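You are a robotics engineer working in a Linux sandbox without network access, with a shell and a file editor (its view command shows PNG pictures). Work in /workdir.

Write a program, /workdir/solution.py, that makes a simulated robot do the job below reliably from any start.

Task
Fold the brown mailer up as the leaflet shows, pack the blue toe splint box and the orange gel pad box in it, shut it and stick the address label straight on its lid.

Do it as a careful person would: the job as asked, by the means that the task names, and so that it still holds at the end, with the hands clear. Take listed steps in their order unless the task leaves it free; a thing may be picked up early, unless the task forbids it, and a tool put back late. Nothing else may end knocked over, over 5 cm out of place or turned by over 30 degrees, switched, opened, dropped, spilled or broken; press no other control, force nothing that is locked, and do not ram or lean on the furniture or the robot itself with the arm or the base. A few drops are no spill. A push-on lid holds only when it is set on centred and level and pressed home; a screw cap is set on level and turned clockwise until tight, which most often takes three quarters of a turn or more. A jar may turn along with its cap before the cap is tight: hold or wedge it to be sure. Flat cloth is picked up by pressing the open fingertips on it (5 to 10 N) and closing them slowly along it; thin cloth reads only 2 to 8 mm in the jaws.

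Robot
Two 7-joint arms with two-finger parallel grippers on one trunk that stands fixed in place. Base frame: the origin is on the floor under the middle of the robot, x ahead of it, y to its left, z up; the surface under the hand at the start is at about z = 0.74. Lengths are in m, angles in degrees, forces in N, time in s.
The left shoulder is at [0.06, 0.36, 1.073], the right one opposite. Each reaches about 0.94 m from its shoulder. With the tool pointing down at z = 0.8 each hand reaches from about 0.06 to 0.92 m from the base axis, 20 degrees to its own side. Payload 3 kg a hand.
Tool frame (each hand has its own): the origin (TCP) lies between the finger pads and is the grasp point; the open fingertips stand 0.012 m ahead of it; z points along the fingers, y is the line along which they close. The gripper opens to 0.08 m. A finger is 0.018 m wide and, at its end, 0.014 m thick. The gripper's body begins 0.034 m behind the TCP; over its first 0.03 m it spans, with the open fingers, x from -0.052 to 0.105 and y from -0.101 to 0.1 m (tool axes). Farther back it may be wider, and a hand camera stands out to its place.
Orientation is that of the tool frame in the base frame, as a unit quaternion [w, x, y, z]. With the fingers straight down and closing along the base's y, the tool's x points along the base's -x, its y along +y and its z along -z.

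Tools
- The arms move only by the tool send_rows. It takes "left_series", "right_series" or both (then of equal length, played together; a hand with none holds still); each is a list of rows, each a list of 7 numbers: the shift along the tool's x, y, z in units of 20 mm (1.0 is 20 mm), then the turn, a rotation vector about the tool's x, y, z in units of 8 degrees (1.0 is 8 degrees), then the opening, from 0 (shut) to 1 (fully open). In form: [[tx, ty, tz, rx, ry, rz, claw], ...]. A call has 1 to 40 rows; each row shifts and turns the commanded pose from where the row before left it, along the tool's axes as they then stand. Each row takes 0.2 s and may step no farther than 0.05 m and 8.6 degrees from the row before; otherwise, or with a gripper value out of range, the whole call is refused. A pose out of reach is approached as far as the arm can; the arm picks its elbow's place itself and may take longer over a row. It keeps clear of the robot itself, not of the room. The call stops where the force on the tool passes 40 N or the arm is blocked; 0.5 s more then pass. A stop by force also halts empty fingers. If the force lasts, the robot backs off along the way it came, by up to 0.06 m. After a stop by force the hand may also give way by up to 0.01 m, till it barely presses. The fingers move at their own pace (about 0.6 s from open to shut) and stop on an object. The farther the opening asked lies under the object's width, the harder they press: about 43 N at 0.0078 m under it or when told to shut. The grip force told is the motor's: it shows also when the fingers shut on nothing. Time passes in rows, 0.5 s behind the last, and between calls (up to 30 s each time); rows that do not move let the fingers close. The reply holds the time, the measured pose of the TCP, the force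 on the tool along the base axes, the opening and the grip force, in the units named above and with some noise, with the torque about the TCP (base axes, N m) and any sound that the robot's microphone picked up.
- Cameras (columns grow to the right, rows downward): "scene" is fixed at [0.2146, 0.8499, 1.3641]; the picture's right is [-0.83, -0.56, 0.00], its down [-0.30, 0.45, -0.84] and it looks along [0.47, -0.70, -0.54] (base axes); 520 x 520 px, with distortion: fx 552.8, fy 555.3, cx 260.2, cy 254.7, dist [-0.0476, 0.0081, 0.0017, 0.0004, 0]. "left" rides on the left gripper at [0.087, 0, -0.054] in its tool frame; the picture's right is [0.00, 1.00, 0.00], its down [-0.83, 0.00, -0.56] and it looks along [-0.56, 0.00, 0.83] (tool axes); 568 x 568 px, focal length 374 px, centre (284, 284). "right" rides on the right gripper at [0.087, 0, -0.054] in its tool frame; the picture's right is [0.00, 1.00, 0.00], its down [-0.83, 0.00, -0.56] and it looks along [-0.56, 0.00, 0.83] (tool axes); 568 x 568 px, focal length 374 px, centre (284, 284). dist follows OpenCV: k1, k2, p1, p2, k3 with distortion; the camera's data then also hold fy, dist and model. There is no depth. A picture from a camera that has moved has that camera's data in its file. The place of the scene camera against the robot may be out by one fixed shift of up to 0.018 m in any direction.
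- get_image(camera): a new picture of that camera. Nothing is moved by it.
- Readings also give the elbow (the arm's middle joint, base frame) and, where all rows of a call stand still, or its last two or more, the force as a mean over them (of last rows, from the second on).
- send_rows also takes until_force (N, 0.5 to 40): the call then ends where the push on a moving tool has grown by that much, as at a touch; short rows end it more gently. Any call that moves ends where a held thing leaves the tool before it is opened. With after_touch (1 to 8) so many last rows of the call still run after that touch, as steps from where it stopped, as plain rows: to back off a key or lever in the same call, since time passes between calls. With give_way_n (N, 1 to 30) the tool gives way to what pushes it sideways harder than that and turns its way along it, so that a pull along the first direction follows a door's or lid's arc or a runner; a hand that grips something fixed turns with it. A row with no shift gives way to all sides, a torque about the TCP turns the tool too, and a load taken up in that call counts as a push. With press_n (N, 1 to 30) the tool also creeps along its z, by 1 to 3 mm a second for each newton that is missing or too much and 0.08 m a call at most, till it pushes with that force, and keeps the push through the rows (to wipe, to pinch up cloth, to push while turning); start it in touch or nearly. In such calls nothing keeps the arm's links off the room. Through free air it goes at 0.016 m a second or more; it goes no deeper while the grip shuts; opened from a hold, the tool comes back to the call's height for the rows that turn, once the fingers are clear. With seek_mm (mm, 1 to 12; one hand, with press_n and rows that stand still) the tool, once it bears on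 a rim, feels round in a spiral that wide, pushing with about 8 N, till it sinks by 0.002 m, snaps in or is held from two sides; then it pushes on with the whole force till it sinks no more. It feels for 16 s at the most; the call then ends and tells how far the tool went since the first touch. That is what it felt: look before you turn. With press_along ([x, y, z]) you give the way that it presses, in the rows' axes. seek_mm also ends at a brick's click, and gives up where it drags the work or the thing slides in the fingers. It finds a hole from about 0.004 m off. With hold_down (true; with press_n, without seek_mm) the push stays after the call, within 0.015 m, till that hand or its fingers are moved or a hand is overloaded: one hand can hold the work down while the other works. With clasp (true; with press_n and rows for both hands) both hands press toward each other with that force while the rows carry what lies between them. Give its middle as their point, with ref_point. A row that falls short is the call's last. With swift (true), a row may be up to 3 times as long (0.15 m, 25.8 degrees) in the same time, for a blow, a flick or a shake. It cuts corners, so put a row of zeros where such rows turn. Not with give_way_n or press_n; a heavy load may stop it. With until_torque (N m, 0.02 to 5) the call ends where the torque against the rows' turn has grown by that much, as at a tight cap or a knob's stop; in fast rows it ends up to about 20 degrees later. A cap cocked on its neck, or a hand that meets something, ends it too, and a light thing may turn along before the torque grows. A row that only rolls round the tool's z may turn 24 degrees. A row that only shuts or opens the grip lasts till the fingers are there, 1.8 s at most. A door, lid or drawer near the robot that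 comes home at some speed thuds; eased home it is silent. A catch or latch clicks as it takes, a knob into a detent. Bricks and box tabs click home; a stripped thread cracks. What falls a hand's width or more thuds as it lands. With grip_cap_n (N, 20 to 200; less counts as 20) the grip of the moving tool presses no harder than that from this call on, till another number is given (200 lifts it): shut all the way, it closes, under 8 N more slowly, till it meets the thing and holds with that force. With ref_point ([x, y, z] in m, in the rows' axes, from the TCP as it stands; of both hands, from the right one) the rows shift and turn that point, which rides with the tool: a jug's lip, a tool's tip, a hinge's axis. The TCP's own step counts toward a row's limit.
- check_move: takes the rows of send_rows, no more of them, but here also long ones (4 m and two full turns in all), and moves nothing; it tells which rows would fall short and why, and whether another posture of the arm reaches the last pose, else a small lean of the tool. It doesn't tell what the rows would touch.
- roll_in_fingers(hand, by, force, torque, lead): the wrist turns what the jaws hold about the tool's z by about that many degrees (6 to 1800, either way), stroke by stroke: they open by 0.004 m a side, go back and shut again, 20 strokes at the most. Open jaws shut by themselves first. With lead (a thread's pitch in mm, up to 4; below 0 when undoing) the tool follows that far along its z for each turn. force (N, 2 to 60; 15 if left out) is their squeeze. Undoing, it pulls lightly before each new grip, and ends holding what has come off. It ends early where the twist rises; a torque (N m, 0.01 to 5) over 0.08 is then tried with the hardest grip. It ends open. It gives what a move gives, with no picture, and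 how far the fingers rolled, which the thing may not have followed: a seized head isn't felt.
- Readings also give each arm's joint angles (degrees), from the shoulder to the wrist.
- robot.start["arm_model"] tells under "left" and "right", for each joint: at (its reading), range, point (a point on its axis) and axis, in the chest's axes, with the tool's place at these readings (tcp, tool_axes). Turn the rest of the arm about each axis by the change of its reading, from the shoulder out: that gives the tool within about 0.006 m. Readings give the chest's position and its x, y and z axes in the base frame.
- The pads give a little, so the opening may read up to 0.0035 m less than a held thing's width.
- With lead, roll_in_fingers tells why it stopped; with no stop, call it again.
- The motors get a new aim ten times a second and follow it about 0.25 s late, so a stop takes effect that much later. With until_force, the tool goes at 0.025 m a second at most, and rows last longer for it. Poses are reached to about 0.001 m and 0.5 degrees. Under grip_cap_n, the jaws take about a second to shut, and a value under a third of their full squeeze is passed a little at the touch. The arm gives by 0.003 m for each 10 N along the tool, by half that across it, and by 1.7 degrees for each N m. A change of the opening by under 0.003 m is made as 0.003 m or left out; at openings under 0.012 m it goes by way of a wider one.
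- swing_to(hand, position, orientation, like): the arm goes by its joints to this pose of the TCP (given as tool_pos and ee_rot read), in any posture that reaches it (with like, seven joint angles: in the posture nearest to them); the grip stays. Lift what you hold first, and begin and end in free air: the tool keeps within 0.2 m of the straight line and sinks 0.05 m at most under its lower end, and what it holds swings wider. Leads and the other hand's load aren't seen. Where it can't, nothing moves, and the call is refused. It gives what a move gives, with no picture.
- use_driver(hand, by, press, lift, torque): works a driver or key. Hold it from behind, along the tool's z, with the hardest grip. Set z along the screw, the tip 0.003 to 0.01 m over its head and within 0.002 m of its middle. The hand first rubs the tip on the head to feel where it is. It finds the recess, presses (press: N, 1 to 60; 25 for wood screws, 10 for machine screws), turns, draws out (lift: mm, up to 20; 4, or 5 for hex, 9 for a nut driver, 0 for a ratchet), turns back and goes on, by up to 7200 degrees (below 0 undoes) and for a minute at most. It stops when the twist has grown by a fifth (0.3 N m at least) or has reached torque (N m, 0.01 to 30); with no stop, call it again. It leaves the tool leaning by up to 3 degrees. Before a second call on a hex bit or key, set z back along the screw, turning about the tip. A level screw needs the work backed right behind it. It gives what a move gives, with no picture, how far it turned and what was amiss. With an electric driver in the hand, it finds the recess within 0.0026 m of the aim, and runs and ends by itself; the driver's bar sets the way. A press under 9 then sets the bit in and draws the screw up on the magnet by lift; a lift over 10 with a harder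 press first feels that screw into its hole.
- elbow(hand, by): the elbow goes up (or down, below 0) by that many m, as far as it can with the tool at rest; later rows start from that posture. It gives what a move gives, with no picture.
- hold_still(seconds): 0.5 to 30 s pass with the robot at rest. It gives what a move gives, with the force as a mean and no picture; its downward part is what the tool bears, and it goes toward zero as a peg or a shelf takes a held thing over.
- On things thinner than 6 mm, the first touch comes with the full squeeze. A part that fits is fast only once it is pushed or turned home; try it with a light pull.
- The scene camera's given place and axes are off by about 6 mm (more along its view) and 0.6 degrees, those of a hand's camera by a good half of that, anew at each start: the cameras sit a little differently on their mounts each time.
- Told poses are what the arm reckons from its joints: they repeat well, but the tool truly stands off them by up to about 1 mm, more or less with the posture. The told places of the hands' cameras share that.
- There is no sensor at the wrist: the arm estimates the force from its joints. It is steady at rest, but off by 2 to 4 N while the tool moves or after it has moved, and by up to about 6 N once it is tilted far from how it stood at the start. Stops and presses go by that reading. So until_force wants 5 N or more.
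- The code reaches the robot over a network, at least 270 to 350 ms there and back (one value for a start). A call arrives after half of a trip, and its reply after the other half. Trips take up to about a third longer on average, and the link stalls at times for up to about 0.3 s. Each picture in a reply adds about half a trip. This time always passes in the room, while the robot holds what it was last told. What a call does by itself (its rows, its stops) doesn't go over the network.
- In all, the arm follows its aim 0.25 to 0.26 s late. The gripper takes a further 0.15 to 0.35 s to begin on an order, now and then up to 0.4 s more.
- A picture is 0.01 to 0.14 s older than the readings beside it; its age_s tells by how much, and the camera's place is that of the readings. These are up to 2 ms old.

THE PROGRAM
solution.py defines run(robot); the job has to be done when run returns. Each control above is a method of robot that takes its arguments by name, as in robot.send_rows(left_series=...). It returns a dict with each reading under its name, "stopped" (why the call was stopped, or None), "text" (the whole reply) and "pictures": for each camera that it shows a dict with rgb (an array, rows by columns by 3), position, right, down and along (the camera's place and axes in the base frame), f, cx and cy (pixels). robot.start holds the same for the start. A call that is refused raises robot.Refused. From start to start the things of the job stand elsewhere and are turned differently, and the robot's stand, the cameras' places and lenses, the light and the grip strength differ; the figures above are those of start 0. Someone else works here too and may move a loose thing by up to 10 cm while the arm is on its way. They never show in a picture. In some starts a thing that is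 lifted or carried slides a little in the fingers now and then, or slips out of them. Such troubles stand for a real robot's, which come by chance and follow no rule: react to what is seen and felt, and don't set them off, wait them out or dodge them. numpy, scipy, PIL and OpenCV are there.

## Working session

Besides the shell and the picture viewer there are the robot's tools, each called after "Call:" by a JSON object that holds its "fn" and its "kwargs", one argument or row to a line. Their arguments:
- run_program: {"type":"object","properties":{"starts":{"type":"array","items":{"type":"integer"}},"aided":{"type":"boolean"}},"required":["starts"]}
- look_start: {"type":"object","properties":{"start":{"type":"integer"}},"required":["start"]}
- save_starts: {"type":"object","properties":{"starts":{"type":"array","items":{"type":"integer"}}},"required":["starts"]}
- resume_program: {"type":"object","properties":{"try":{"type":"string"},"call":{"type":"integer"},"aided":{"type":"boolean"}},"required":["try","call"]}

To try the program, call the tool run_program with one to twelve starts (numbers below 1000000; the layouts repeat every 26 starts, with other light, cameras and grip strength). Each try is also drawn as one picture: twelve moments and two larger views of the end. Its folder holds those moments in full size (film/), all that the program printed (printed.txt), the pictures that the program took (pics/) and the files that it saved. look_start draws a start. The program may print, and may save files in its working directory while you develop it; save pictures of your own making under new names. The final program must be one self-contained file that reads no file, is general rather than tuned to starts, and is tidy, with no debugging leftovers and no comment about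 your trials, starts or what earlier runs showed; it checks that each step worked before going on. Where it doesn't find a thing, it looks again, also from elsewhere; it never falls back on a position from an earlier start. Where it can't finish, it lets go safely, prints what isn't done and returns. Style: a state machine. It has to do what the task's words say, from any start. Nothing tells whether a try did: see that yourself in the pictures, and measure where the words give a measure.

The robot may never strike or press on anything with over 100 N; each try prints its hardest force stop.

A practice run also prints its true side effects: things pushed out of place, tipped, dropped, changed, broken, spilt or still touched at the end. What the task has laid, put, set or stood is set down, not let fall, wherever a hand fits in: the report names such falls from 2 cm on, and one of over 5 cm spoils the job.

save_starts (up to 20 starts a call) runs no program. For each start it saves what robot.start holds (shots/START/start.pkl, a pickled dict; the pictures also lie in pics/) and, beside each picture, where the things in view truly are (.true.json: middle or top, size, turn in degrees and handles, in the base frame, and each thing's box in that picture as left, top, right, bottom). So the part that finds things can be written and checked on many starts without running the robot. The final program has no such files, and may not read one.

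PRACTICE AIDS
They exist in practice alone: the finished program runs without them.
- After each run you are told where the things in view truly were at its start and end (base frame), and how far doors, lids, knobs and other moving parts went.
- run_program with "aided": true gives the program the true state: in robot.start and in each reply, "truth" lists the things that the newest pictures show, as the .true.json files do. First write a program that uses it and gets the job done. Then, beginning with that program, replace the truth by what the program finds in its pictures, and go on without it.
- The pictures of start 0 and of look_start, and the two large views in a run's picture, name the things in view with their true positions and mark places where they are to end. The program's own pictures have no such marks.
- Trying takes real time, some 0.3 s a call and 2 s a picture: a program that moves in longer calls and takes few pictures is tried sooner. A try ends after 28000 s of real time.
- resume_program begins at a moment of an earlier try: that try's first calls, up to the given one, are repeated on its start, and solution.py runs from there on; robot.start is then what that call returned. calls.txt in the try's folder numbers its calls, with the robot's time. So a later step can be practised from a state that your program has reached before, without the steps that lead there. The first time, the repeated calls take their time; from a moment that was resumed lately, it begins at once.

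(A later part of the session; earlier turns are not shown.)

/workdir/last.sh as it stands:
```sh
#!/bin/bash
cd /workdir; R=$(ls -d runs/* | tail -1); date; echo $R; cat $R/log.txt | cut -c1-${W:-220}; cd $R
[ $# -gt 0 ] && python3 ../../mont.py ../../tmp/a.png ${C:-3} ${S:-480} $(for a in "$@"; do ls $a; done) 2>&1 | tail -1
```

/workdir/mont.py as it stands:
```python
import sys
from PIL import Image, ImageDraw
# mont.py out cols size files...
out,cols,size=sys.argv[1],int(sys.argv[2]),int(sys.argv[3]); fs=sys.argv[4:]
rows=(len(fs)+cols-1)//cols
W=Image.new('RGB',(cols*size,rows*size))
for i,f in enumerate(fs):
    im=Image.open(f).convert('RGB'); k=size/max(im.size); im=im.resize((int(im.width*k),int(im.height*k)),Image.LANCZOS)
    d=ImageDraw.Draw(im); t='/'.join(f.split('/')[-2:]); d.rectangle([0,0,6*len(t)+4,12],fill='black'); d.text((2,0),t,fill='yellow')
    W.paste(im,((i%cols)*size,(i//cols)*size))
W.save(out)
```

Call:
{"fn": "resume_program", "kwargs": {
  "try": "031_start8",
  "call": 100,
  "aided": true
}}

```text
start 8: the program ran to its end; ended at 322 s after 16 calls; force stops 0; side effects: parcel front is still touched; picture: runs/032_start8/film.png
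truly, at the start (base frame, m): brown mailer middle [0.62, 0.112, 0.741], turned -167.0 degrees; blue toe splint box middle [0.563, 0.429, 0.749], turned 107.0 degrees; brown mailer inside top [0.621, 0.108, 0.743], turned -167.0 degrees; orange gel pad box middle [0.801, 0.289, 0.748], turned 56.0 degrees; address label middle [0.601, -0.273, 0.815], turned -103.0 degrees; label feeder middle [0.643, -0.282, 0.777], turned -103.0 degrees; brown mailer right lid wing middle [0.556, -0.08, 0.741], turned to 0.0 degrees (shut 90.0, open 0.0); brown mailer tuck flap middle [0.676, -0.136, 0.741], turned to -0.0 degrees (shut 90.0, open 0.0); brown mailer right front ear middle [0.489, 0.17, 0.741], turned to -0.0 degrees (shut 90.0, open 0.0); brown mailer front wall middle [0.601, 0.197, 0.741], turned to 0.0 degrees (shut 90.0, open 0.0); brown mailer lid middle [0.658, -0.056, 0.741], turned to -0.0 degrees (shut 90.0, open 0.0); brown mailer right back ear middle [0.527, 0.003, 0.741], turned to 0.0 degrees (shut 90.0, open 0.0); brown mailer back wall middle [0.639, 0.027, 0.741], turned to -0.0 degrees (shut 90.0, open 0.0); brown mailer left lid wing middle [0.76, -0.034, 0.741], turned to 0.0 degrees (shut 90.0, open 0.0); brown mailer left front ear middle [0.713, 0.221, 0.741], turned to -0.0 degrees (shut 90.0, open 0.0); brown mailer right outer wall middle [0.499, 0.085, 0.741], turned to -0.0 degrees (shut 90.0, open 0.0)
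truly, at the end (base frame, m): brown mailer middle [0.465, 0.111, 0.742], turned -89.0 degrees; blue toe splint box middle [0.563, 0.429, 0.749], turned 107.0 degrees; brown mailer inside top [0.469, 0.111, 0.744], turned -89.0 degrees; orange gel pad box middle [0.801, 0.289, 0.748], turned 56.0 degrees; address label middle [0.601, -0.273, 0.815], turned -103.0 degrees; brown mailer right outer wall middle [0.467, 0.018, 0.773], turned to 89.5 degrees (shut 90.0, open 0.0); brown mailer right inner wall middle [0.466, 0.025, 0.773], turned to 89.5 degrees (shut 90.0, open 0.0); brown mailer right wall top middle [0.466, 0.021, 0.803], turned to 89.9 degrees (shut 90.0, open 0.0); brown mailer right back ear middle [0.499, 0.022, 0.773], turned to 89.5 degrees (shut 90.0, open 0.0); brown mailer right front ear middle [0.433, 0.02, 0.772], turned to 89.5 degrees (shut 90.0, open 0.0); brown mailer left front ear middle [0.404, 0.225, 0.77], turned to 0.0 degrees (shut 90.0, open 0.0); brown mailer front wall middle [0.406, 0.11, 0.771], turned to 86.3 degrees (shut 90.0, open 0.0); brown mailer left outer wall middle [0.462, 0.235, 0.743], turned to 0.3 degrees (shut 90.0, open 0.0); brown mailer back wall middle [0.522, 0.113, 0.774], turned to 87.5 degrees (shut 90.0, open 0.0); brown mailer left wall top middle [0.462, 0.269, 0.743], turned to 0.0 degrees (shut 90.0, open 0.0); brown mailer right lid wing middle [0.574, 0.009, 0.83], turned to -0.0 degrees (shut 90.0, open 0.0)
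truly, parts that move: brown mailer right lid wing turns from 90 (shut) to 0 (open) degrees: 0 at the start, 0 to 0 on the way, -0 at the end; brown mailer tuck flap turns from 90 (shut) to 0 (open) degrees: -0 at the start, -0 to -0 on the way, -0 at the end; brown mailer right front ear turns from 90 (shut) to 0 (open) degrees: -0 at the start, -0 to 90.5 on the way, 89.5 at the end; brown mailer front wall turns from 90 (shut) to 0 (open) degrees: 0 at the start, 0 to 86.3 on the way, 86.3 at the end; brown mailer lid turns from 90 (shut) to 0 (open) degrees: -0 at the start, -0 to -0 on the way, -0 at the end; brown mailer right back ear turns from 90 (shut) to 0 (open) degrees: 0 at the start, 0 to 90.1 on the way, 89.5 at the end; brown mailer back wall turns from 90 (shut) to 0 (open) degrees: -0 at the start, -0 to 87.5 on the way, 87.5 at the end; brown mailer left lid wing turns from 90 (shut) to 0 (open) degrees: 0 at the start, 0 to 0 on the way, 0 at the end
```

```bash
cd /workdir && W=200 ./last.sh
```

```text
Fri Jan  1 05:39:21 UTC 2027
runs/032_start8
shut r 304.1 [92.3  0.8 23.5] c [89.8 -0.  26. ] F [-1.8 -1.4 -0.7] g 0.013 M[0.466,0.11,0.742] y-89 t0 bW=81.6 fW=84.8 RbE=90 RfE=90 RinW=120.2 RoutW=90.5 RWtop=59.3
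down r 305.1 [91.9  1.  20.7] c [89.8 -0.  22. ] F [-1.8 -1.3  2. ] g 0.0126 M[0.465,0.11,0.742] y-89 t0 bW=81.6 fW=84.8 RbE=90 RfE=90 RinW=119.7 RoutW=90.4 RWtop=59.7
down r 306.2 [91.9  1.  20.6] c [89.8 -0.  19. ] F [-1.4 -1.4  8.2] g 0.0126 M[0.465,0.11,0.742] y-89 t0 bW=81.7 fW=84.8 RbE=90 RfE=90 RinW=119.1 RoutW=90.4 RWtop=60.4
down r 307.2 [91.8  1.1 20.4] c [89.8 -0.  17. ] F [-2.1 -4.5 14.1] g 0.0126 M[0.465,0.11,0.742] y-89 t0 bW=81.8 fW=84.8 RbE=89.8 RfE=89.8 RinW=116.4 RoutW=90.3 RWtop=63.3
down r 308.2 [91.6  1.1 20. ] c [89.8 -0.  15. ] F [-1.2 -6.6 19.5] g 0.0126 M[0.466,0.11,0.742] y-89 t0 bW=82 fW=84.8 RbE=89.6 RfE=89.7 RinW=113.2 RoutW=90.1 RWtop=66.5
down r 309.3 [91.4  1.2 19.7] c [89.8 -0.  13. ] F [-1.2 -7.1 21.1] g 0.0126 M[0.466,0.11,0.742] y-89 t0 bW=82.3 fW=84.7 RbE=89.6 RfE=89.7 RinW=109.9 RoutW=90 RWtop=69.7
down r 310.3 [90.9  1.4 19. ] c [89.8 -0.  11. ] F [-0.8 -8.6 25.3] g 0.0126 M[0.466,0.11,0.742] y-89 t0 bW=82.7 fW=84.7 RbE=89.6 RfE=89.7 RinW=102.8 RoutW=90.1 RWtop=76.4
wait r 314.1 [91.   1.6 17.5] c [89.8 -0.  11. ] F [-1.4 -7.5 21.8] g 0.0122 M[0.466,0.11,0.742] y-89 t0 bW=86.8 fW=85.1 RbE=89.5 RfE=89.5 RinW=89.4 RoutW=89.5 RWtop=91
pinch r 317.4 [90.4  1.8 17.4] c [89.8 -0.  11. ] F [-4.4  0.7 19.4] g 0.0094 M[0.466,0.11,0.742] y-89 t0 bW=87.1 fW=85.4 RbE=89.6 RfE=89.6 RinW=89.4 RoutW=90 RWtop=91.1
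open r 321.0 [93.1  1.  27.3] c [89.8 -0.  30. ] F [0.7 0.2 0.2] g 0.0302 M[0.465,0.111,0.742] y-89 t1 bW=87.5 fW=86.3 RbE=89.5 RfE=89.5 RinW=89.5 RoutW=89.5 RWtop=89.9
```

```bash
cd /workdir && python3 - <<'E'
import json,glob
for s in range(13):
    T={}
    for f in glob.glob(f'shots/{s}/pics/*.true.json'):
        d=json.load(open(f)); d=d if isinstance(d,list) else d.get('things',d)
        for t in d: T[t['name']]=t
    o=[]
    for n in ('brown mailer','blue toe splint box','orange gel pad box','label feeder'):
        t=T.get(n); o.append('%s(%.2f,%.2f)%4d'%(n[:5],*t['centre'][:2],t['yaw']) if t else n[:5]+' -')
    print(s,' '.join(o),[n for n in T if 'mailer' not in n and n not in ('blue toe splint box','orange gel pad box','label feeder','address label')])
E
cat rect.py; cat mont.py
```

```text
0 brown(0.69,0.11)  80 blue (0.66,0.54)-137 orang(0.53,0.39)  79 label(0.80,-0.14)-103 []
1 brown(0.64,0.23)-163 blue (0.58,0.52) -83 orang(0.68,0.52) -63 label - []
2 brown(0.52,0.10)-105 blue (0.51,0.43)-101 orang(0.68,0.45)  94 label - []
3 brown(0.60,-0.01) -60 blue (0.70,0.28)  32 orang(0.50,0.39)-125 label - []
4 brown(0.57,-0.09) -81 blue (0.55,0.21) -96 orang(0.78,0.25) 157 label - []
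5 brown(0.53,0.10)-126 blue (0.54,0.38)-178 orang(0.69,0.38)-164 label(0.60,-0.29) -54 []
6 brown(0.72,0.05)  95 blue (0.55,0.27) -33 orang(0.77,0.34)  51 label(0.77,-0.31) -58 []
7 brown(0.64,0.00)  -8 blue (0.62,0.37)  10 orang(0.49,0.33) 107 label(0.56,-0.29)-118 []
8 brown(0.62,0.11)-167 blue (0.56,0.43) 107 orang(0.80,0.29)  56 label(0.64,-0.28)-103 []
9 brown(0.54,0.16) -81 blue (0.60,0.46)  46 orang(0.80,0.40)  15 label(0.76,-0.17) -58 []
10 brown(0.54,0.11) -85 blue (0.55,0.44)  19 orang(0.75,0.36)-117 label - []
11 brown(0.57,0.07)  86 blue (0.66,0.56)  75 orang(0.68,0.33)-163 label - []
12 brown(0.62,0.03) -56 blue (0.50,0.37)  87 orang(0.71,0.34) 144 label(0.73,-0.32) -65 []
import numpy as np, cv2, pickle
def project(p,X):
    d=X-np.asarray(p['position']); z=d@np.asarray(p['along']); x=d@np.asarray(p['right'])/z; y=d@np.asarray(p['down'])/z
    if 'dist' in p:
        k1,k2,p1,p2,k3=p['dist']; r=x*x+y*y; k=1+k1*r+k2*r*r+k3*r**3
        x,y=x*k+2*p1*x*y+p2*(r+2*x*x),y*k+p1*(r+2*y*y)+2*p2*x*y
    u=p['f']*x+p['cx']; v=p.get('fy',p['f'])*y+p['cy']
    u=np.where(z>0.01,u,-1e4)
    return np.stack([u,v],-1)
def rect(p,c,yaw,ur,vr,res,z):
    a=np.radians(yaw); U,V=np.meshgrid(np.arange(ur[0],ur[1],res),np.arange(vr[1],vr[0],-res))
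    X=np.stack([c[0]+U*np.cos(a)-V*np.sin(a),c[1]+U*np.sin(a)+V*np.cos(a),np.full_like(U,z)],-1)
    m=(project(p,X)-0.5).astype(np.float32)
    return cv2.remap(p['rgb'],m[...,0],m[...,1],cv2.INTER_CUBIC)
import sys
from PIL import Image, ImageDraw
# mont.py out cols size files...
out,cols,size=sys.argv[1],int(sys.argv[2]),int(sys.argv[3]); fs=sys.argv[4:]
rows=(len(fs)+cols-1)//cols
W=Image.new('RGB',(cols*size,rows*size))
for i,f in enumerate(fs):
    im=Image.open(f).convert('RGB'); k=size/max(im.size); im=im.resize((int(im.width*k),int(im.height*k)),Image.LANCZOS)
    d=ImageDraw.Draw(im); t='/'.join(f.split('/')[-2:]); d.rectangle([0,0,6*len(t)+4,12],fill='black'); d.text((2,0),t,fill='yellow')
    W.paste(im,((i%cols)*size,(i//cols)*size))
W.save(out)
```

```bash
cd /workdir && ls && cat core.py
```

```text
__pycache__
core.py
d1.py
d2.py
d3.py
geom.py
last.sh
lib.py
mont.py
ops.py
pics
rect.py
runs
shots
solution.py
start0
tmp
import numpy as np, cv2, pickle
from scipy.spatial.transform import Rotation as Rot
from lib import log, angs, tr
TABLE=0.74
HANDS=('left','right')
UP=np.array([0,0,1.])
DOWN=np.diag([-1.,1,-1])
def unit(v):
    v=np.asarray(v,float); return v/np.linalg.norm(v)
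def turn(rv): return Rot.from_rotvec(np.radians(rv)).as_matrix()
def wrap(a,mid=0): return (a-mid+180)%360-180+mid
def cs(a): return np.array([np.cos(np.radians(a)),np.sin(np.radians(a))])
def attitude(spin,lean):
    return turn([-lean[1],lean[0],0])@turn([0,0,spin])@DOWN
def spin_lean(R):
    b=-R[:,2]; n=np.hypot(b[0],b[1]); lean=b[:2]/max(n,1e-9)*np.degrees(np.arctan2(n,b[2]))
    x=turn([lean[1],-lean[0],0])@R[:,0]
    return np.degrees(np.arctan2(-x[1],-x[0])),lean
SPIN_MID={'left':-60,'right':60}
class Halt(Exception): pass
class Pose:
    """fingertip point, spin, lean, gap (mm)"""
    def __init__(s,tip,spin,lean=(0,0),gap=0): s.tip=np.array(tip,float); s.spin=spin; s.lean=np.array(lean,float); s.gap=gap; s.R=attitude(spin,s.lean); s.p=s.tip-0.012*s.R[:,2]
    def but(s,tip=None,spin=None,lean=None,gap=None,up=0):
        return Pose((s.tip if tip is None else np.asarray(tip))+UP*up,s.spin if spin is None else spin,s.lean if lean is None else lean,s.gap if gap is None else gap)
    def t(s): return (s.p,s.R,s.gap/80)
def between(a,b,step=0.03,swing=8,n=None):
    ang=np.hypot(b.spin-a.spin,np.linalg.norm(b.lean-a.lean))
    n=n or max(1,int(np.ceil(max(np.linalg.norm(b.tip-a.tip)/step,ang/swing))))
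    return [Pose(a.tip+(b.tip-a.tip)*k,a.spin+(b.spin-a.spin)*k,a.lean+(b.lean-a.lean)*k,a.gap+(b.gap-a.gap)*k) for k in np.arange(1,n+1)/n]
class Frame:
    def __init__(s,c,yaw,side=1):
        s.c=np.array([c[0],c[1],TABLE]); s.yaw=yaw; s.side=side; s.R=turn([0,0,yaw])@np.diag([side,1.,1])
    def at(s,u,v,w=0): return s.c+s.R@np.array([u,v,w])/1000
    def of(s,p): return s.R.T@(p-s.c)*1000
    def mirrored(s,side): return Frame(s.c,s.yaw,side)
    def pose(s,tip,cam,lean=(0,0),gap=0,edge=(0,0,0)):
        """cam: azimuth of the camera side; edge: offset (tool x, mirrored tool y, tool z; mm) of the point that is put at tip"""
        x=s.R[:2,:2]@cs(cam); q=Pose(s.at(*tip),np.degrees(np.arctan2(-x[1],-x[0])),s.R[:2,:2]@np.array(lean,float),gap)
        return q.but(q.tip-q.R@(np.array(edge)*[1,s.side,1])/1000)
class Arms:
    def __init__(s,robot):
        s.robot=robot; s.last=robot.start; s.aim={}; s.bearing=set()
        for h in HANDS: s.aim[h]=s.measured(h)
    def measured(s,h):
        q=s.last[h+'_ee_rot']; R=Rot.from_quat([*q[1:],q[0]]).as_matrix(); spin,lean=spin_lean(R)
        return Pose(np.array(s.last[h+'_tool_pos'])+0.012*R[:,2],wrap(spin,s.aim[h].spin if h in s.aim else SPIN_MID[h]),lean,s.aim[h].gap if h in s.aim else (0 if s.last[h+'_grasp_force']>10 else s.last[h+'_opening']*1000))
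    def force(s,h): return np.array(s.last[h+'_force'])
    def rows(s,h,path):
        a=s.aim[h]; out=[]
        for b in path:
            out.append([float(x) for x in (*(a.R.T@(b.p-a.p)/0.02),*(np.degrees(Rot.from_matrix(a.R.T@b.R).as_rotvec())/8),np.clip(b.gap/80,0,1))]); a=b
        return out
    def send(s,paths,**kw):
        paths={**{h:[s.aim[h]] for h in s.bearing},**paths}
        n=max(len(v) for v in paths.values())
        paths={h:list(v)+[v[-1]]*(n-len(v)) for h,v in paths.items()}
        for i in range(0,n,40):
            s.last=s.robot.send_rows(**{h+'_series':s.rows(h,v[i:i+40]) for h,v in paths.items()},**kw)
            short=[k for k in s.last if 'reach' in k]
            for l in s.last['text'].split('\n'):
                if not l.startswith(('left_','right_','chest','time','stopp','stops so','left joints','right joints')): log('  TEXT',l[:200])
            for h,v in paths.items():
                s.aim[h]=v[i:i+40][-1]
                if short or s.last['stopped'] or 'press_n' in kw: s.aim[h]=s.measured(h)
            if short: raise Halt(short[0])
            if s.last['stopped']:
                log('STOP',s.last['stopped'][:90])
                if 'limit' in s.last['stopped'] or not('until_force' in kw): raise Halt(s.last['stopped'])
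                return False
        return True
    def path(s,h,keys,step=0.03,swing=8,start=None):
        a=start or s.aim[h]; out=[]
        for b in keys if isinstance(keys,list) else [keys]:
            b=b.but(spin=wrap(b.spin,a.spin)); out+=between(a,b,step,swing); a=b
        return out
    def move(s,h,keys,step=0.03,swing=8,**kw): return s.send({h:s.path(h,keys,step,swing)},**kw)
    def route(s,h,to,height):
        a=s.aim[h]; z=TABLE+height/1000; to=to.but(spin=wrap(to.spin,SPIN_MID[h]))
        a1=a.but(up=max(0,z-a.tip[2])); b1=to.but(up=max(0,z-to.tip[2]))
        out=between(a,a1,0.035) if a1.tip[2]>a.tip[2]+1e-4 else []
        out+=between(a1,b1,0.04)
        return out+(between(b1,to,0.025) if b1.tip[2]>to.tip[2]+1e-4 else [])
    def travel(s,height=60,**to):
        s.bearing-=set(to)
        return s.send({h:s.route(h,q,height) for h,q in to.items()})
    def press(s,h,force=20,gap=5):
        f0=s.force(h)[2]; s.bearing.add(h); s.move(h,s.aim[h].but(up=-(gap+force/3)/1000),step=0.006)
        for _ in range(2):
            miss=force-(s.force(h)[2]-f0)
            if abs(miss)<3: break
            s.move(h,s.aim[h].but(up=-miss/3000),step=0.006)
    def lift(s,h,up=20):
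        s.bearing.discard(h); s.move(h,s.aim[h].but(up=up/1000),step=0.012); s.sync(h)
    def sync(s,h):
        m=s.measured(h)
        if np.linalg.norm(m.tip-s.aim[h].tip)>0.0012: log('  sync',h,np.round((m.tip-s.aim[h].tip)*1000,1)); s.aim[h]=m
    def grip(s,h,gap,**kw): s.send({h:[s.aim[h].but(gap=gap)]},**kw)
    def wait(s,t): s.last=s.robot.hold_still(seconds=t)
    def stay(s,h,t): s.send({h:[s.aim[h]]*int(t/0.2)})
    def pic(s,cam,name=None):
        r=s.robot.get_image(camera=cam); p=r['pictures'][cam]; s.seen=r
        if name: pickle.dump((p,r.get('truth')),open(name+'.pkl','wb')); cv2.imwrite(name+'.png',p['rgb'][:,:,::-1])
        return p
def st(A,M,h,tag,keys=()):
    a=' '.join(x for x in angs(A.last).replace(', ',',').split() if x[0] in 'Myt' and x[:2]!='tu' or any(k in x for k in keys))
    log(tag,h[0],A.last['time'],np.round(M.of(A.measured(h).tip),1),'c',np.round(M.of(A.aim[h].tip),1),'F',np.round(M.R.T@A.force(h),1),'g',A.last[h+'_opening'],a)
```

```bash
cd /workdir && cat ops.py && cat lib.py && cat solution.py && cat last.sh
```

```text
from core import *
def locate(A,side=None):
    m=tr(A.last,'brown mailer')
    if m is None: A.pic('scene'); m=tr(A.seen,'brown mailer')
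    return Frame(m['centre'],m['yaw'],side or (1 if cs(m['yaw'])[0]<0 else -1))
def drag(A,h,c,yaw):
    for _ in range(6):
        M=locate(A,1); dy=wrap(yaw-M.yaw); N=Frame(c,yaw)
        log('drag',np.round((N.c-M.c)*1000),dy)
        if np.linalg.norm(N.c-M.c)<0.004 and abs(dy)<1.1: break
        if _==0:
            q=Pose(M.at(0,30,8),-dy/2,gap=80); A.travel(**{h:q}); A.send({h:[q]*4},press_n=15)
        a=A.measured(h); loc=M.of(a.tip); d=N.at(*loc)-a.tip
        A.move(h,Pose(a.tip+d+unit(d)*0.003,a.spin+dy,gap=80),step=0.012,swing=4,press_n=15)
    A.lift(h)
def hands_b(M): return ('left','right') if M.side==1 else ('right','left')
def flap_pose(M,hinge,out,angle,u=72,r=48,lean=25):
    """near bottom edge of the shut fingers on the outer face of a flap hinged at v=hinge"""
    c,s=cs(angle)
    return M.pose((u,hinge+out*(r*c+1.5*s),1.5+r*s-1.5*c),90*out,(0,out*lean),0,edge=(-9,0,0))
def arc(f,a,b,step=8): return [f(t) for t in np.linspace(a,b,max(1,int(np.ceil(abs(b-a)/step)))+1)[1:]]
def tuck(A,M,deep=155):
    F,L=hands_b(M); P=lambda t,r=44: flap_pose(M,227,1,t,u=71,r=r)
    out=M.pose((71,292,-14),90,(0,25),0,edge=(-9,0,0))
    A.travel(**{F:M.pose((-12,150,12),-90,(0,-25),80),L:out.but(up=0.03)})
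    A.press(F); st(A,M,F,'hold')
    A.move(L,[out,P(-16,48)],step=0.012)
    A.move(L,arc(P,-16,40)); st(A,M,L,'40',['tuck','lid='])
    A.move(L,arc(P,40,deep)); st(A,M,L,'deep',['tuck','lid='])
    A.move(L,arc(P,deep,40)); st(A,M,L,'off',['tuck','lid='])
def link_pose(M,th,phi,alpha,gap=0):
    h=np.array([56.5,1.5])+61.4*cs(th)+109.1*cs(phi)+19*cs(alpha)
    return M.pose((0,*h),0,(0,90-alpha),gap)
def back_wall(A,M):
    F,L=hands_b(M); K=['bW','lid=','tuck','bE']
    A.move(L,A.aim[L].but(tip=A.aim[L].tip+M.R@[0,0.015,0]))
    q=link_pose(M,0,0,75,36)
    A.travel(90,**{L:q.but(tip=q.tip-q.R[:,2]*0.05),F:M.pose((-12,0,12),-90,(0,-25),80)})
    A.press(F,22); A.move(L,q,step=0.012); A.grip(L,0); st(A,M,L,'pinched',K)
    def go(keys,tag):
        A.move(L,[link_pose(M,*k) for k in keys],step=0.006); st(A,M,L,tag,K); st(A,M,F,'   ')
    def taut(keys,tag):
        A.move(L,[M.pose((0,*(np.array([56.5,1.5])+r*cs(e)+19*cs(al))),0,(0,90-al),0) for e,r,al in keys],step=0.012); st(A,M,L,tag,K); st(A,M,F,'   ')
    taut([(7,171,75),(15,171,80),(25,171,85),(35,171,90),(48,171,95),(60,171,100),(72,171,98),(84,171,92)],'up')
    A.wait(2); st(A,M,F,'waited')
    taut([(72,171,80),(60,171,70),(48,171,60),(35,171,52),(22,171,46)],'down')
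    for r in (163,159,155,151,147,143):
        taut([(22,r,46)],'push')
        if tr(A.last,'brown mailer lid')['now']<-25: break
    else: return
    go([(66,3,55),(78,14,66),(90,25,70)],'90')
    go([(105,33,70),(120,40,68),(135,44,65),(145,46,65)],'145')
    go([(155,46,65)],'155')
    A.wait(20); st(A,M,L,'held',K)
    go([(135,42,65),(115,36,68),(100,31,72),(88,27,78)],'back')
    A.grip(L,36); A.move(L,A.aim[L].but(tip=A.aim[L].tip-A.aim[L].R[:,2]*0.05)); st(A,M,L,'free',K); A.lift(F)
def front_wall(A,M):
    F,L=hands_b(M); K=['fW','fE','bW']
    P=lambda t,r=48: flap_pose(M,-56.5,-1,t,u=72,r=r,lean=np.interp(t,[0,40,90,132],[25,30,40,42]))
    out=M.pose((72,-127,-14),-90,(0,-25),0,edge=(-9,0,0))
    A.travel(130,**{F:out.but(up=0.13)}); st(A,M,F,'F out',K)
    A.travel(150,**{L:M.pose((-58,4,12),-90,(0,0),80),F:out.but(up=0.03)}); st(A,M,L,'over',K)
    A.press(L,18,gap=8); st(A,M,L,'hold',K)
    A.move(F,[out,P(-16)],step=0.012)
    A.move(F,arc(P,-16,40)); st(A,M,F,'40',K)
    A.move(F,arc(P,40,90)); st(A,M,F,'90',K); st(A,M,L,'   ')
    A.move(F,arc(P,90,132)); st(A,M,F,'132',K); st(A,M,L,'   ')
    A.move(F,P(139)); st(A,M,F,'139',K); st(A,M,L,'   ')
    A.wait(28); st(A,M,F,'held',K)
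    A.move(F,arc(P,139,70)); st(A,M,F,'off',K)
    A.lift(L,75); st(A,M,L,'free',K)
def hold_pose(M,gap=0,u=-60,lean=(-22,-5)):
    return M.pose((u,-58.8,28),180,lean,gap)
def take_front(A,M):
    H,_=hands_b(M); q=hold_pose(M,34); q=q.but(tip=q.tip+M.R@[0,-0.003,0])
    A.travel(130,**{H:q.but(tip=q.tip-q.R[:,2]*0.05)}); A.move(H,q,step=0.015); A.move(H,hold_pose(M,0)); A.stay(H,0.4)
def slide(A,M,N):
    H,_=hands_b(M); dy=wrap(N.yaw-M.yaw); n=int(max(abs(dy)/6,np.linalg.norm(N.c-M.c)/0.015))+1
    A.move(H,[hold_pose(Frame(M.c+(N.c-M.c)*k,M.yaw+dy*k,M.side)) for k in np.arange(1,n+1)/n])
EAR_SWEEP=[(145,90,34),(144,65,31),(140,48,29),(128,32,27),(111,23,26),(91,22,26),(76,29,26),(66,38,26),(64,44,26)]
def ears(A,M):
    H,W=hands_b(M); K=['E=','bW','fW','lid=']
    for out in (1,-1):
        P=[M.pose((u,out*v,w),90,(0,-10*(out>0)),0) for u,v,w in EAR_SWEEP]
        A.travel(120,**{W:P[0].but(tip=P[0].tip+M.R@[0.03,0,0])}); A.move(W,P[0],step=0.015); st(A,M,W,'start',K)
        for k in (2,4,6,8):
            A.move(W,P[k-1:k+1],step=0.008); st(A,M,W,k,K)
        A.wait(3); st(A,M,H,'   ',K)
        A.move(W,[P[6],P[5],P[4].but(up=0.005),P[4].but(up=0.05)],step=0.012); st(A,M,W,'off',K)
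def roll_paths(M):
    def back(u,w,v):
        gap,lean=np.interp(w,[10,70],[20,50]),np.interp(w,[10,70],[28,35])
        return M.pose((u,v,w),-90,(lean,0),gap,edge=(0,gap/2+14.5,0))
    def pad(u,w,lean=35,gap=50): return M.pose((u,-8,w),-90,(lean,0),gap,edge=(0,gap/2,0))
    def outer(u,w,lean,gap): return M.pose((u,-8,w),-90,(lean,0),gap,edge=(0,-gap/2,0))
    def lifted(t):
        c,s=cs(t); r=np.interp(t,[50,90],[117,108])
        return back(93.2+r*c+1.5*s,1.5+r*s-1.5*c,np.interp(t,[25,75],[-46,-8]))
    enter=[back(232,20,-46),back(232,-12,-46),back(213,-12,-46)]
    up=arc(lifted,-6,90,6)
    over=[back(93.2+46*cs(t)[0]+1.5,62.6+46*cs(t)[1],-8) for t in (102,114,126)]+[pad(60,90),pad(55,80)]
    down=[pad(54.5,w) for w in (70,60,50,40)]
    shut=[outer(95.3,w,l,g) for w,l,g in ((15,29,42),(18,22,34),(21,15,26),(24,8,18),(26,0,13))]
    return enter,up,over,down,shut,outer(94.7,26,0,10).but(gap=0)
def roll(A,M):
    H,W=hands_b(M); S='R' if M.side==1 else 'L'; K=[S+'outW',S+'Wtop',S+'inW',S+'fE',S+'bE','bW','fW']
    enter,up,over,down,shut,home=roll_paths(M)
    A.travel(130,**{W:enter[0]}); A.move(W,enter[1:],step=0.012); st(A,M,W,'in',K)
    A.move(W,up[:7]); st(A,M,W,'40',K); A.move(W,up[7:]); st(A,M,W,'90',K)
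    A.move(W,over[:3],step=0.006); st(A,M,W,'126',K); A.move(W,over[3:],step=0.006); st(A,M,W,'over',K)
    for q in down+shut: A.move(W,q,step=0.004); st(A,M,W,'d',K)
    A.move(W,home); A.stay(W,1); st(A,M,W,'home',K); A.pic(W,'home')
    A.grip(W,30); st(A,M,W,'open',K)
import numpy as np, cv2, pickle
from scipy.spatial.transform import Rotation as Rot
np.set_printoptions(precision=4,suppress=True,linewidth=200)
def log(*a):
    with open('log.txt','a') as f: print(*a,file=f)
HANDS=('left','right')
def unit(v):
    v=np.asarray(v,float); return v/np.linalg.norm(v)
def rot(axis,deg): return Rot.from_rotvec(unit(axis)*np.radians(deg)).as_matrix()
def q2R(q): return Rot.from_quat([q[1],q[2],q[3],q[0]]).as_matrix()
def R2q(R):
    q=Rot.from_matrix(R).as_quat(); return [float(q[3]),float(q[0]),float(q[1]),float(q[2])]
DOWN=np.array([[-1.,0,0],[0,1,0],[0,0,-1]])
CAMP=np.array([0.087,0,-0.054])
CAMR=np.array([[0,1,0],unit([-0.827,0,-0.562]),unit([-0.562,0,0.827])]).T
def look_pose(eye,target,down):
    a=unit(np.subtract(target,eye)); d=np.asarray(down,float); d=unit(d-a*(d@a)); r=np.cross(d,a)
    R=np.array([r,d,a]).T@CAMR.T
    return np.asarray(eye)-R@CAMP,R
class Halt(Exception): pass
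class Bot:
    def __init__(s,robot):
        s.r=robot; s.last=robot.start; s.cmd={}; s.n=0
        for h in HANDS: s.sync(h); 
        s.g={h:min(1,s.last[h+'_opening']/0.08) for h in HANDS}
    def pose(s,h): return np.array(s.last[h+'_tool_pos']),q2R(s.last[h+'_ee_rot'])
    def sync(s,h): s.cmd[h]=s.pose(h)
    def force(s,h): return np.array(s.last[h+'_force'])
    def rows(s,h,poses):
        p,R=s.cmd[h]; out=[]
        for q,Q,g in poses:
            out.append([*(R.T@(q-p)/0.02),*(np.degrees(Rot.from_matrix(R.T@Q).as_rotvec())/8),float(np.clip(g,0,1))])
            p,R=q,Q
        return [[float(x) for x in r] for r in out]
    def send(s,paths,**kw):
        n=max(len(v) for v in paths.values())
        paths={h:list(v)+[v[-1]]*(n-len(v)) for h,v in paths.items()}
        for i in range(0,n,40):
            s.last=s.r.send_rows(**{h+'_series':s.rows(h,v[i:i+40]) for h,v in paths.items()},**kw)
            for h,v in paths.items():
                q,Q,g=v[i:i+40][-1]; s.cmd[h]=(q,Q); s.g[h]=g
            for k in s.last:
                if 'reach' in k: log('SHORT',k,s.last[k]); raise Halt(k)
            known=('left_','right_','chest','time','stopp','stops so','left joints','right joints')
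            for l in s.last['text'].split('\n'):
                if not l.startswith(known): log('  TEXT',l[:200])
            if s.last['stopped']:
                log('STOP',s.last['stopped'][:75])
                for h in paths: s.sync(h)
                if 'until_force' not in kw or 'limit' in s.last['stopped']: raise Halt(s.last['stopped'])
                return False
        if 'press_n' in kw:
            for h in paths: s.sync(h)
        return True
    def line(s,h,p=None,R=None,g=None,step=0.03,turn=8,start=None,n=None):
        p0,R0=start or s.cmd[h]
        p=p0 if p is None else np.asarray(p,float); R=R0 if R is None else R; g=s.g[h] if g is None else g
        rv=Rot.from_matrix(R0.T@R).as_rotvec()
        n=n or max(1,int(np.ceil(max(np.linalg.norm(p-p0)/step,np.degrees(np.linalg.norm(rv))/turn))))
        return [(p0+(p-p0)*k/n,R0@Rot.from_rotvec(rv*k/n).as_matrix(),g) for k in range(1,n+1)]
    def go(s,h,p=None,R=None,g=None,step=0.03,turn=8,**kw):
        return s.send({h:s.line(h,p,R,g,step,turn)},**kw)
    def show(s,h,tag=''):
        p,R=s.pose(h); q,Q=s.cmd[h]
        print(tag,h,'t',s.last['time'],'p',p,'err mm',np.round((p-q)*1000,1),'deg',round(np.degrees(Rot.from_matrix(Q.T@R).magnitude()),1),'F',s.force(h),'open',s.last[h+'_opening'],'J',s.last[h+'_joint angles'])
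    def pic(s,cam,name=None):
        r=s.r.get_image(camera=cam); p=r['pictures'][cam]
        if name:
            pickle.dump((p,r.get('truth')),open(name+'.pkl','wb')); cv2.imwrite(name+'.png',p['rgb'][:,:,::-1])
        return p

def frame(x,z):
    z=unit(z); x=np.asarray(x,float); x=unit(x-z*(x@z)); return np.array([x,np.cross(z,x),z]).T
class Mailer:
    def __init__(s,c,yaw): s.c=np.array([c[0],c[1],0.74]); s.yaw=yaw; s.R=rot([0,0,1],yaw)
    def P(s,u,v,w): return s.c+s.R@np.array([u,v,w])/1000
    def D(s,u,v,w): return s.R@np.array([u,v,w],float)
    def inv(s,p): return s.R.T@(p-s.c)*1000
    def tip(s,tip,x,z):
        R=frame(s.D(*x),s.D(*z)); return s.P(*tip)-R[:,2]*0.012,R
def tr(r,name):
    for t in r['truth']:
        if t['name']==name: return t
SH={'left':'L','right':'R','front':'f','back':'b','inner':'in','outer':'out','wall':'W','top':'top','ear':'E','lid':'lid','wing':'wing','tuck':'tuck','flap':''}
def angs(r):
    o=[]
    for t in sorted(r.get('truth',[]),key=lambda t:t['name']):
        if 'now' in t: o.append(''.join(SH.get(w,w) for w in t['name'].split()[2:])+'=%g'%t['now'])
        elif t['name']=='brown mailer': o.append('M%s y%g t%g'%(t['centre'],t['yaw'],t['tilt']))
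    return ' '.join(o)

def state(b,M,h,tag,keys=None):
    p,R=b.pose(h); a=angs(b.last)
    if keys: a=' '.join(x for x in a.split() if any(x.startswith(k) for k in keys))
    log(tag,h[0],b.last['time'],np.round(M.inv(p+R[:,2]*0.012),1),'c',np.round(M.inv(b.cmd[h][0]+b.cmd[h][1][:,2]*0.012),1),'F',np.round(M.R.T@b.force(h),1),a)
def corner(M,out,along,s,w,tilt,side=1):
    """finger's near bottom edge at distance s along out, height w; hand leans outward by tilt; side=1: camera outside"""
    o=np.array([*out,0.]); t=np.array([-o[1],o[0],0]); a=np.radians(tilt); up=np.array([0,0,1.])
    z=-o*np.sin(a)-up*np.cos(a); x=o*np.cos(a)-up*np.sin(a)
    return M.tip(o*s+t*along+up*w+9*x,side*x,z)
import sys; sys.path.insert(0,'/workdir')
from ops import *
def run(robot):
    A=Arms(robot); M=locate(A,1); H,W=hands_b(M)
    K=['RoutW','RWtop','RinW','RfE','RbE','bW','fW']
    P=lambda w,g:M.pose((89.8,0,w),-90,(0,0),g)
    A.move(W,P(28,26)); A.move(W,P(26,16)); A.move(W,P(26,12));A.stay(W,0.6); st(A,M,W,'shut',K)
    for w in (22,19,17,15,13,11,9):
        A.move(W,P(w,12)); st(A,M,W,'down',K)
        if A.force(W)[2]>24: break
    A.wait(3); st(A,M,W,'wait',K)
    A.grip(W,0); A.stay(W,1); st(A,M,W,'pinch',K)
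    A.grip(W,30); A.move(W,P(30,30)); st(A,M,W,'open',K); A.pic(W,'home')
#!/bin/bash
cd /workdir; R=$(ls -d runs/* | tail -1); date; echo $R; cat $R/log.txt | cut -c1-${W:-220}; cd $R
[ $# -gt 0 ] && python3 ../../mont.py ../../tmp/a.png ${C:-3} ${S:-480} $(for a in "$@"; do ls $a; done) 2>&1 | tail -1
```

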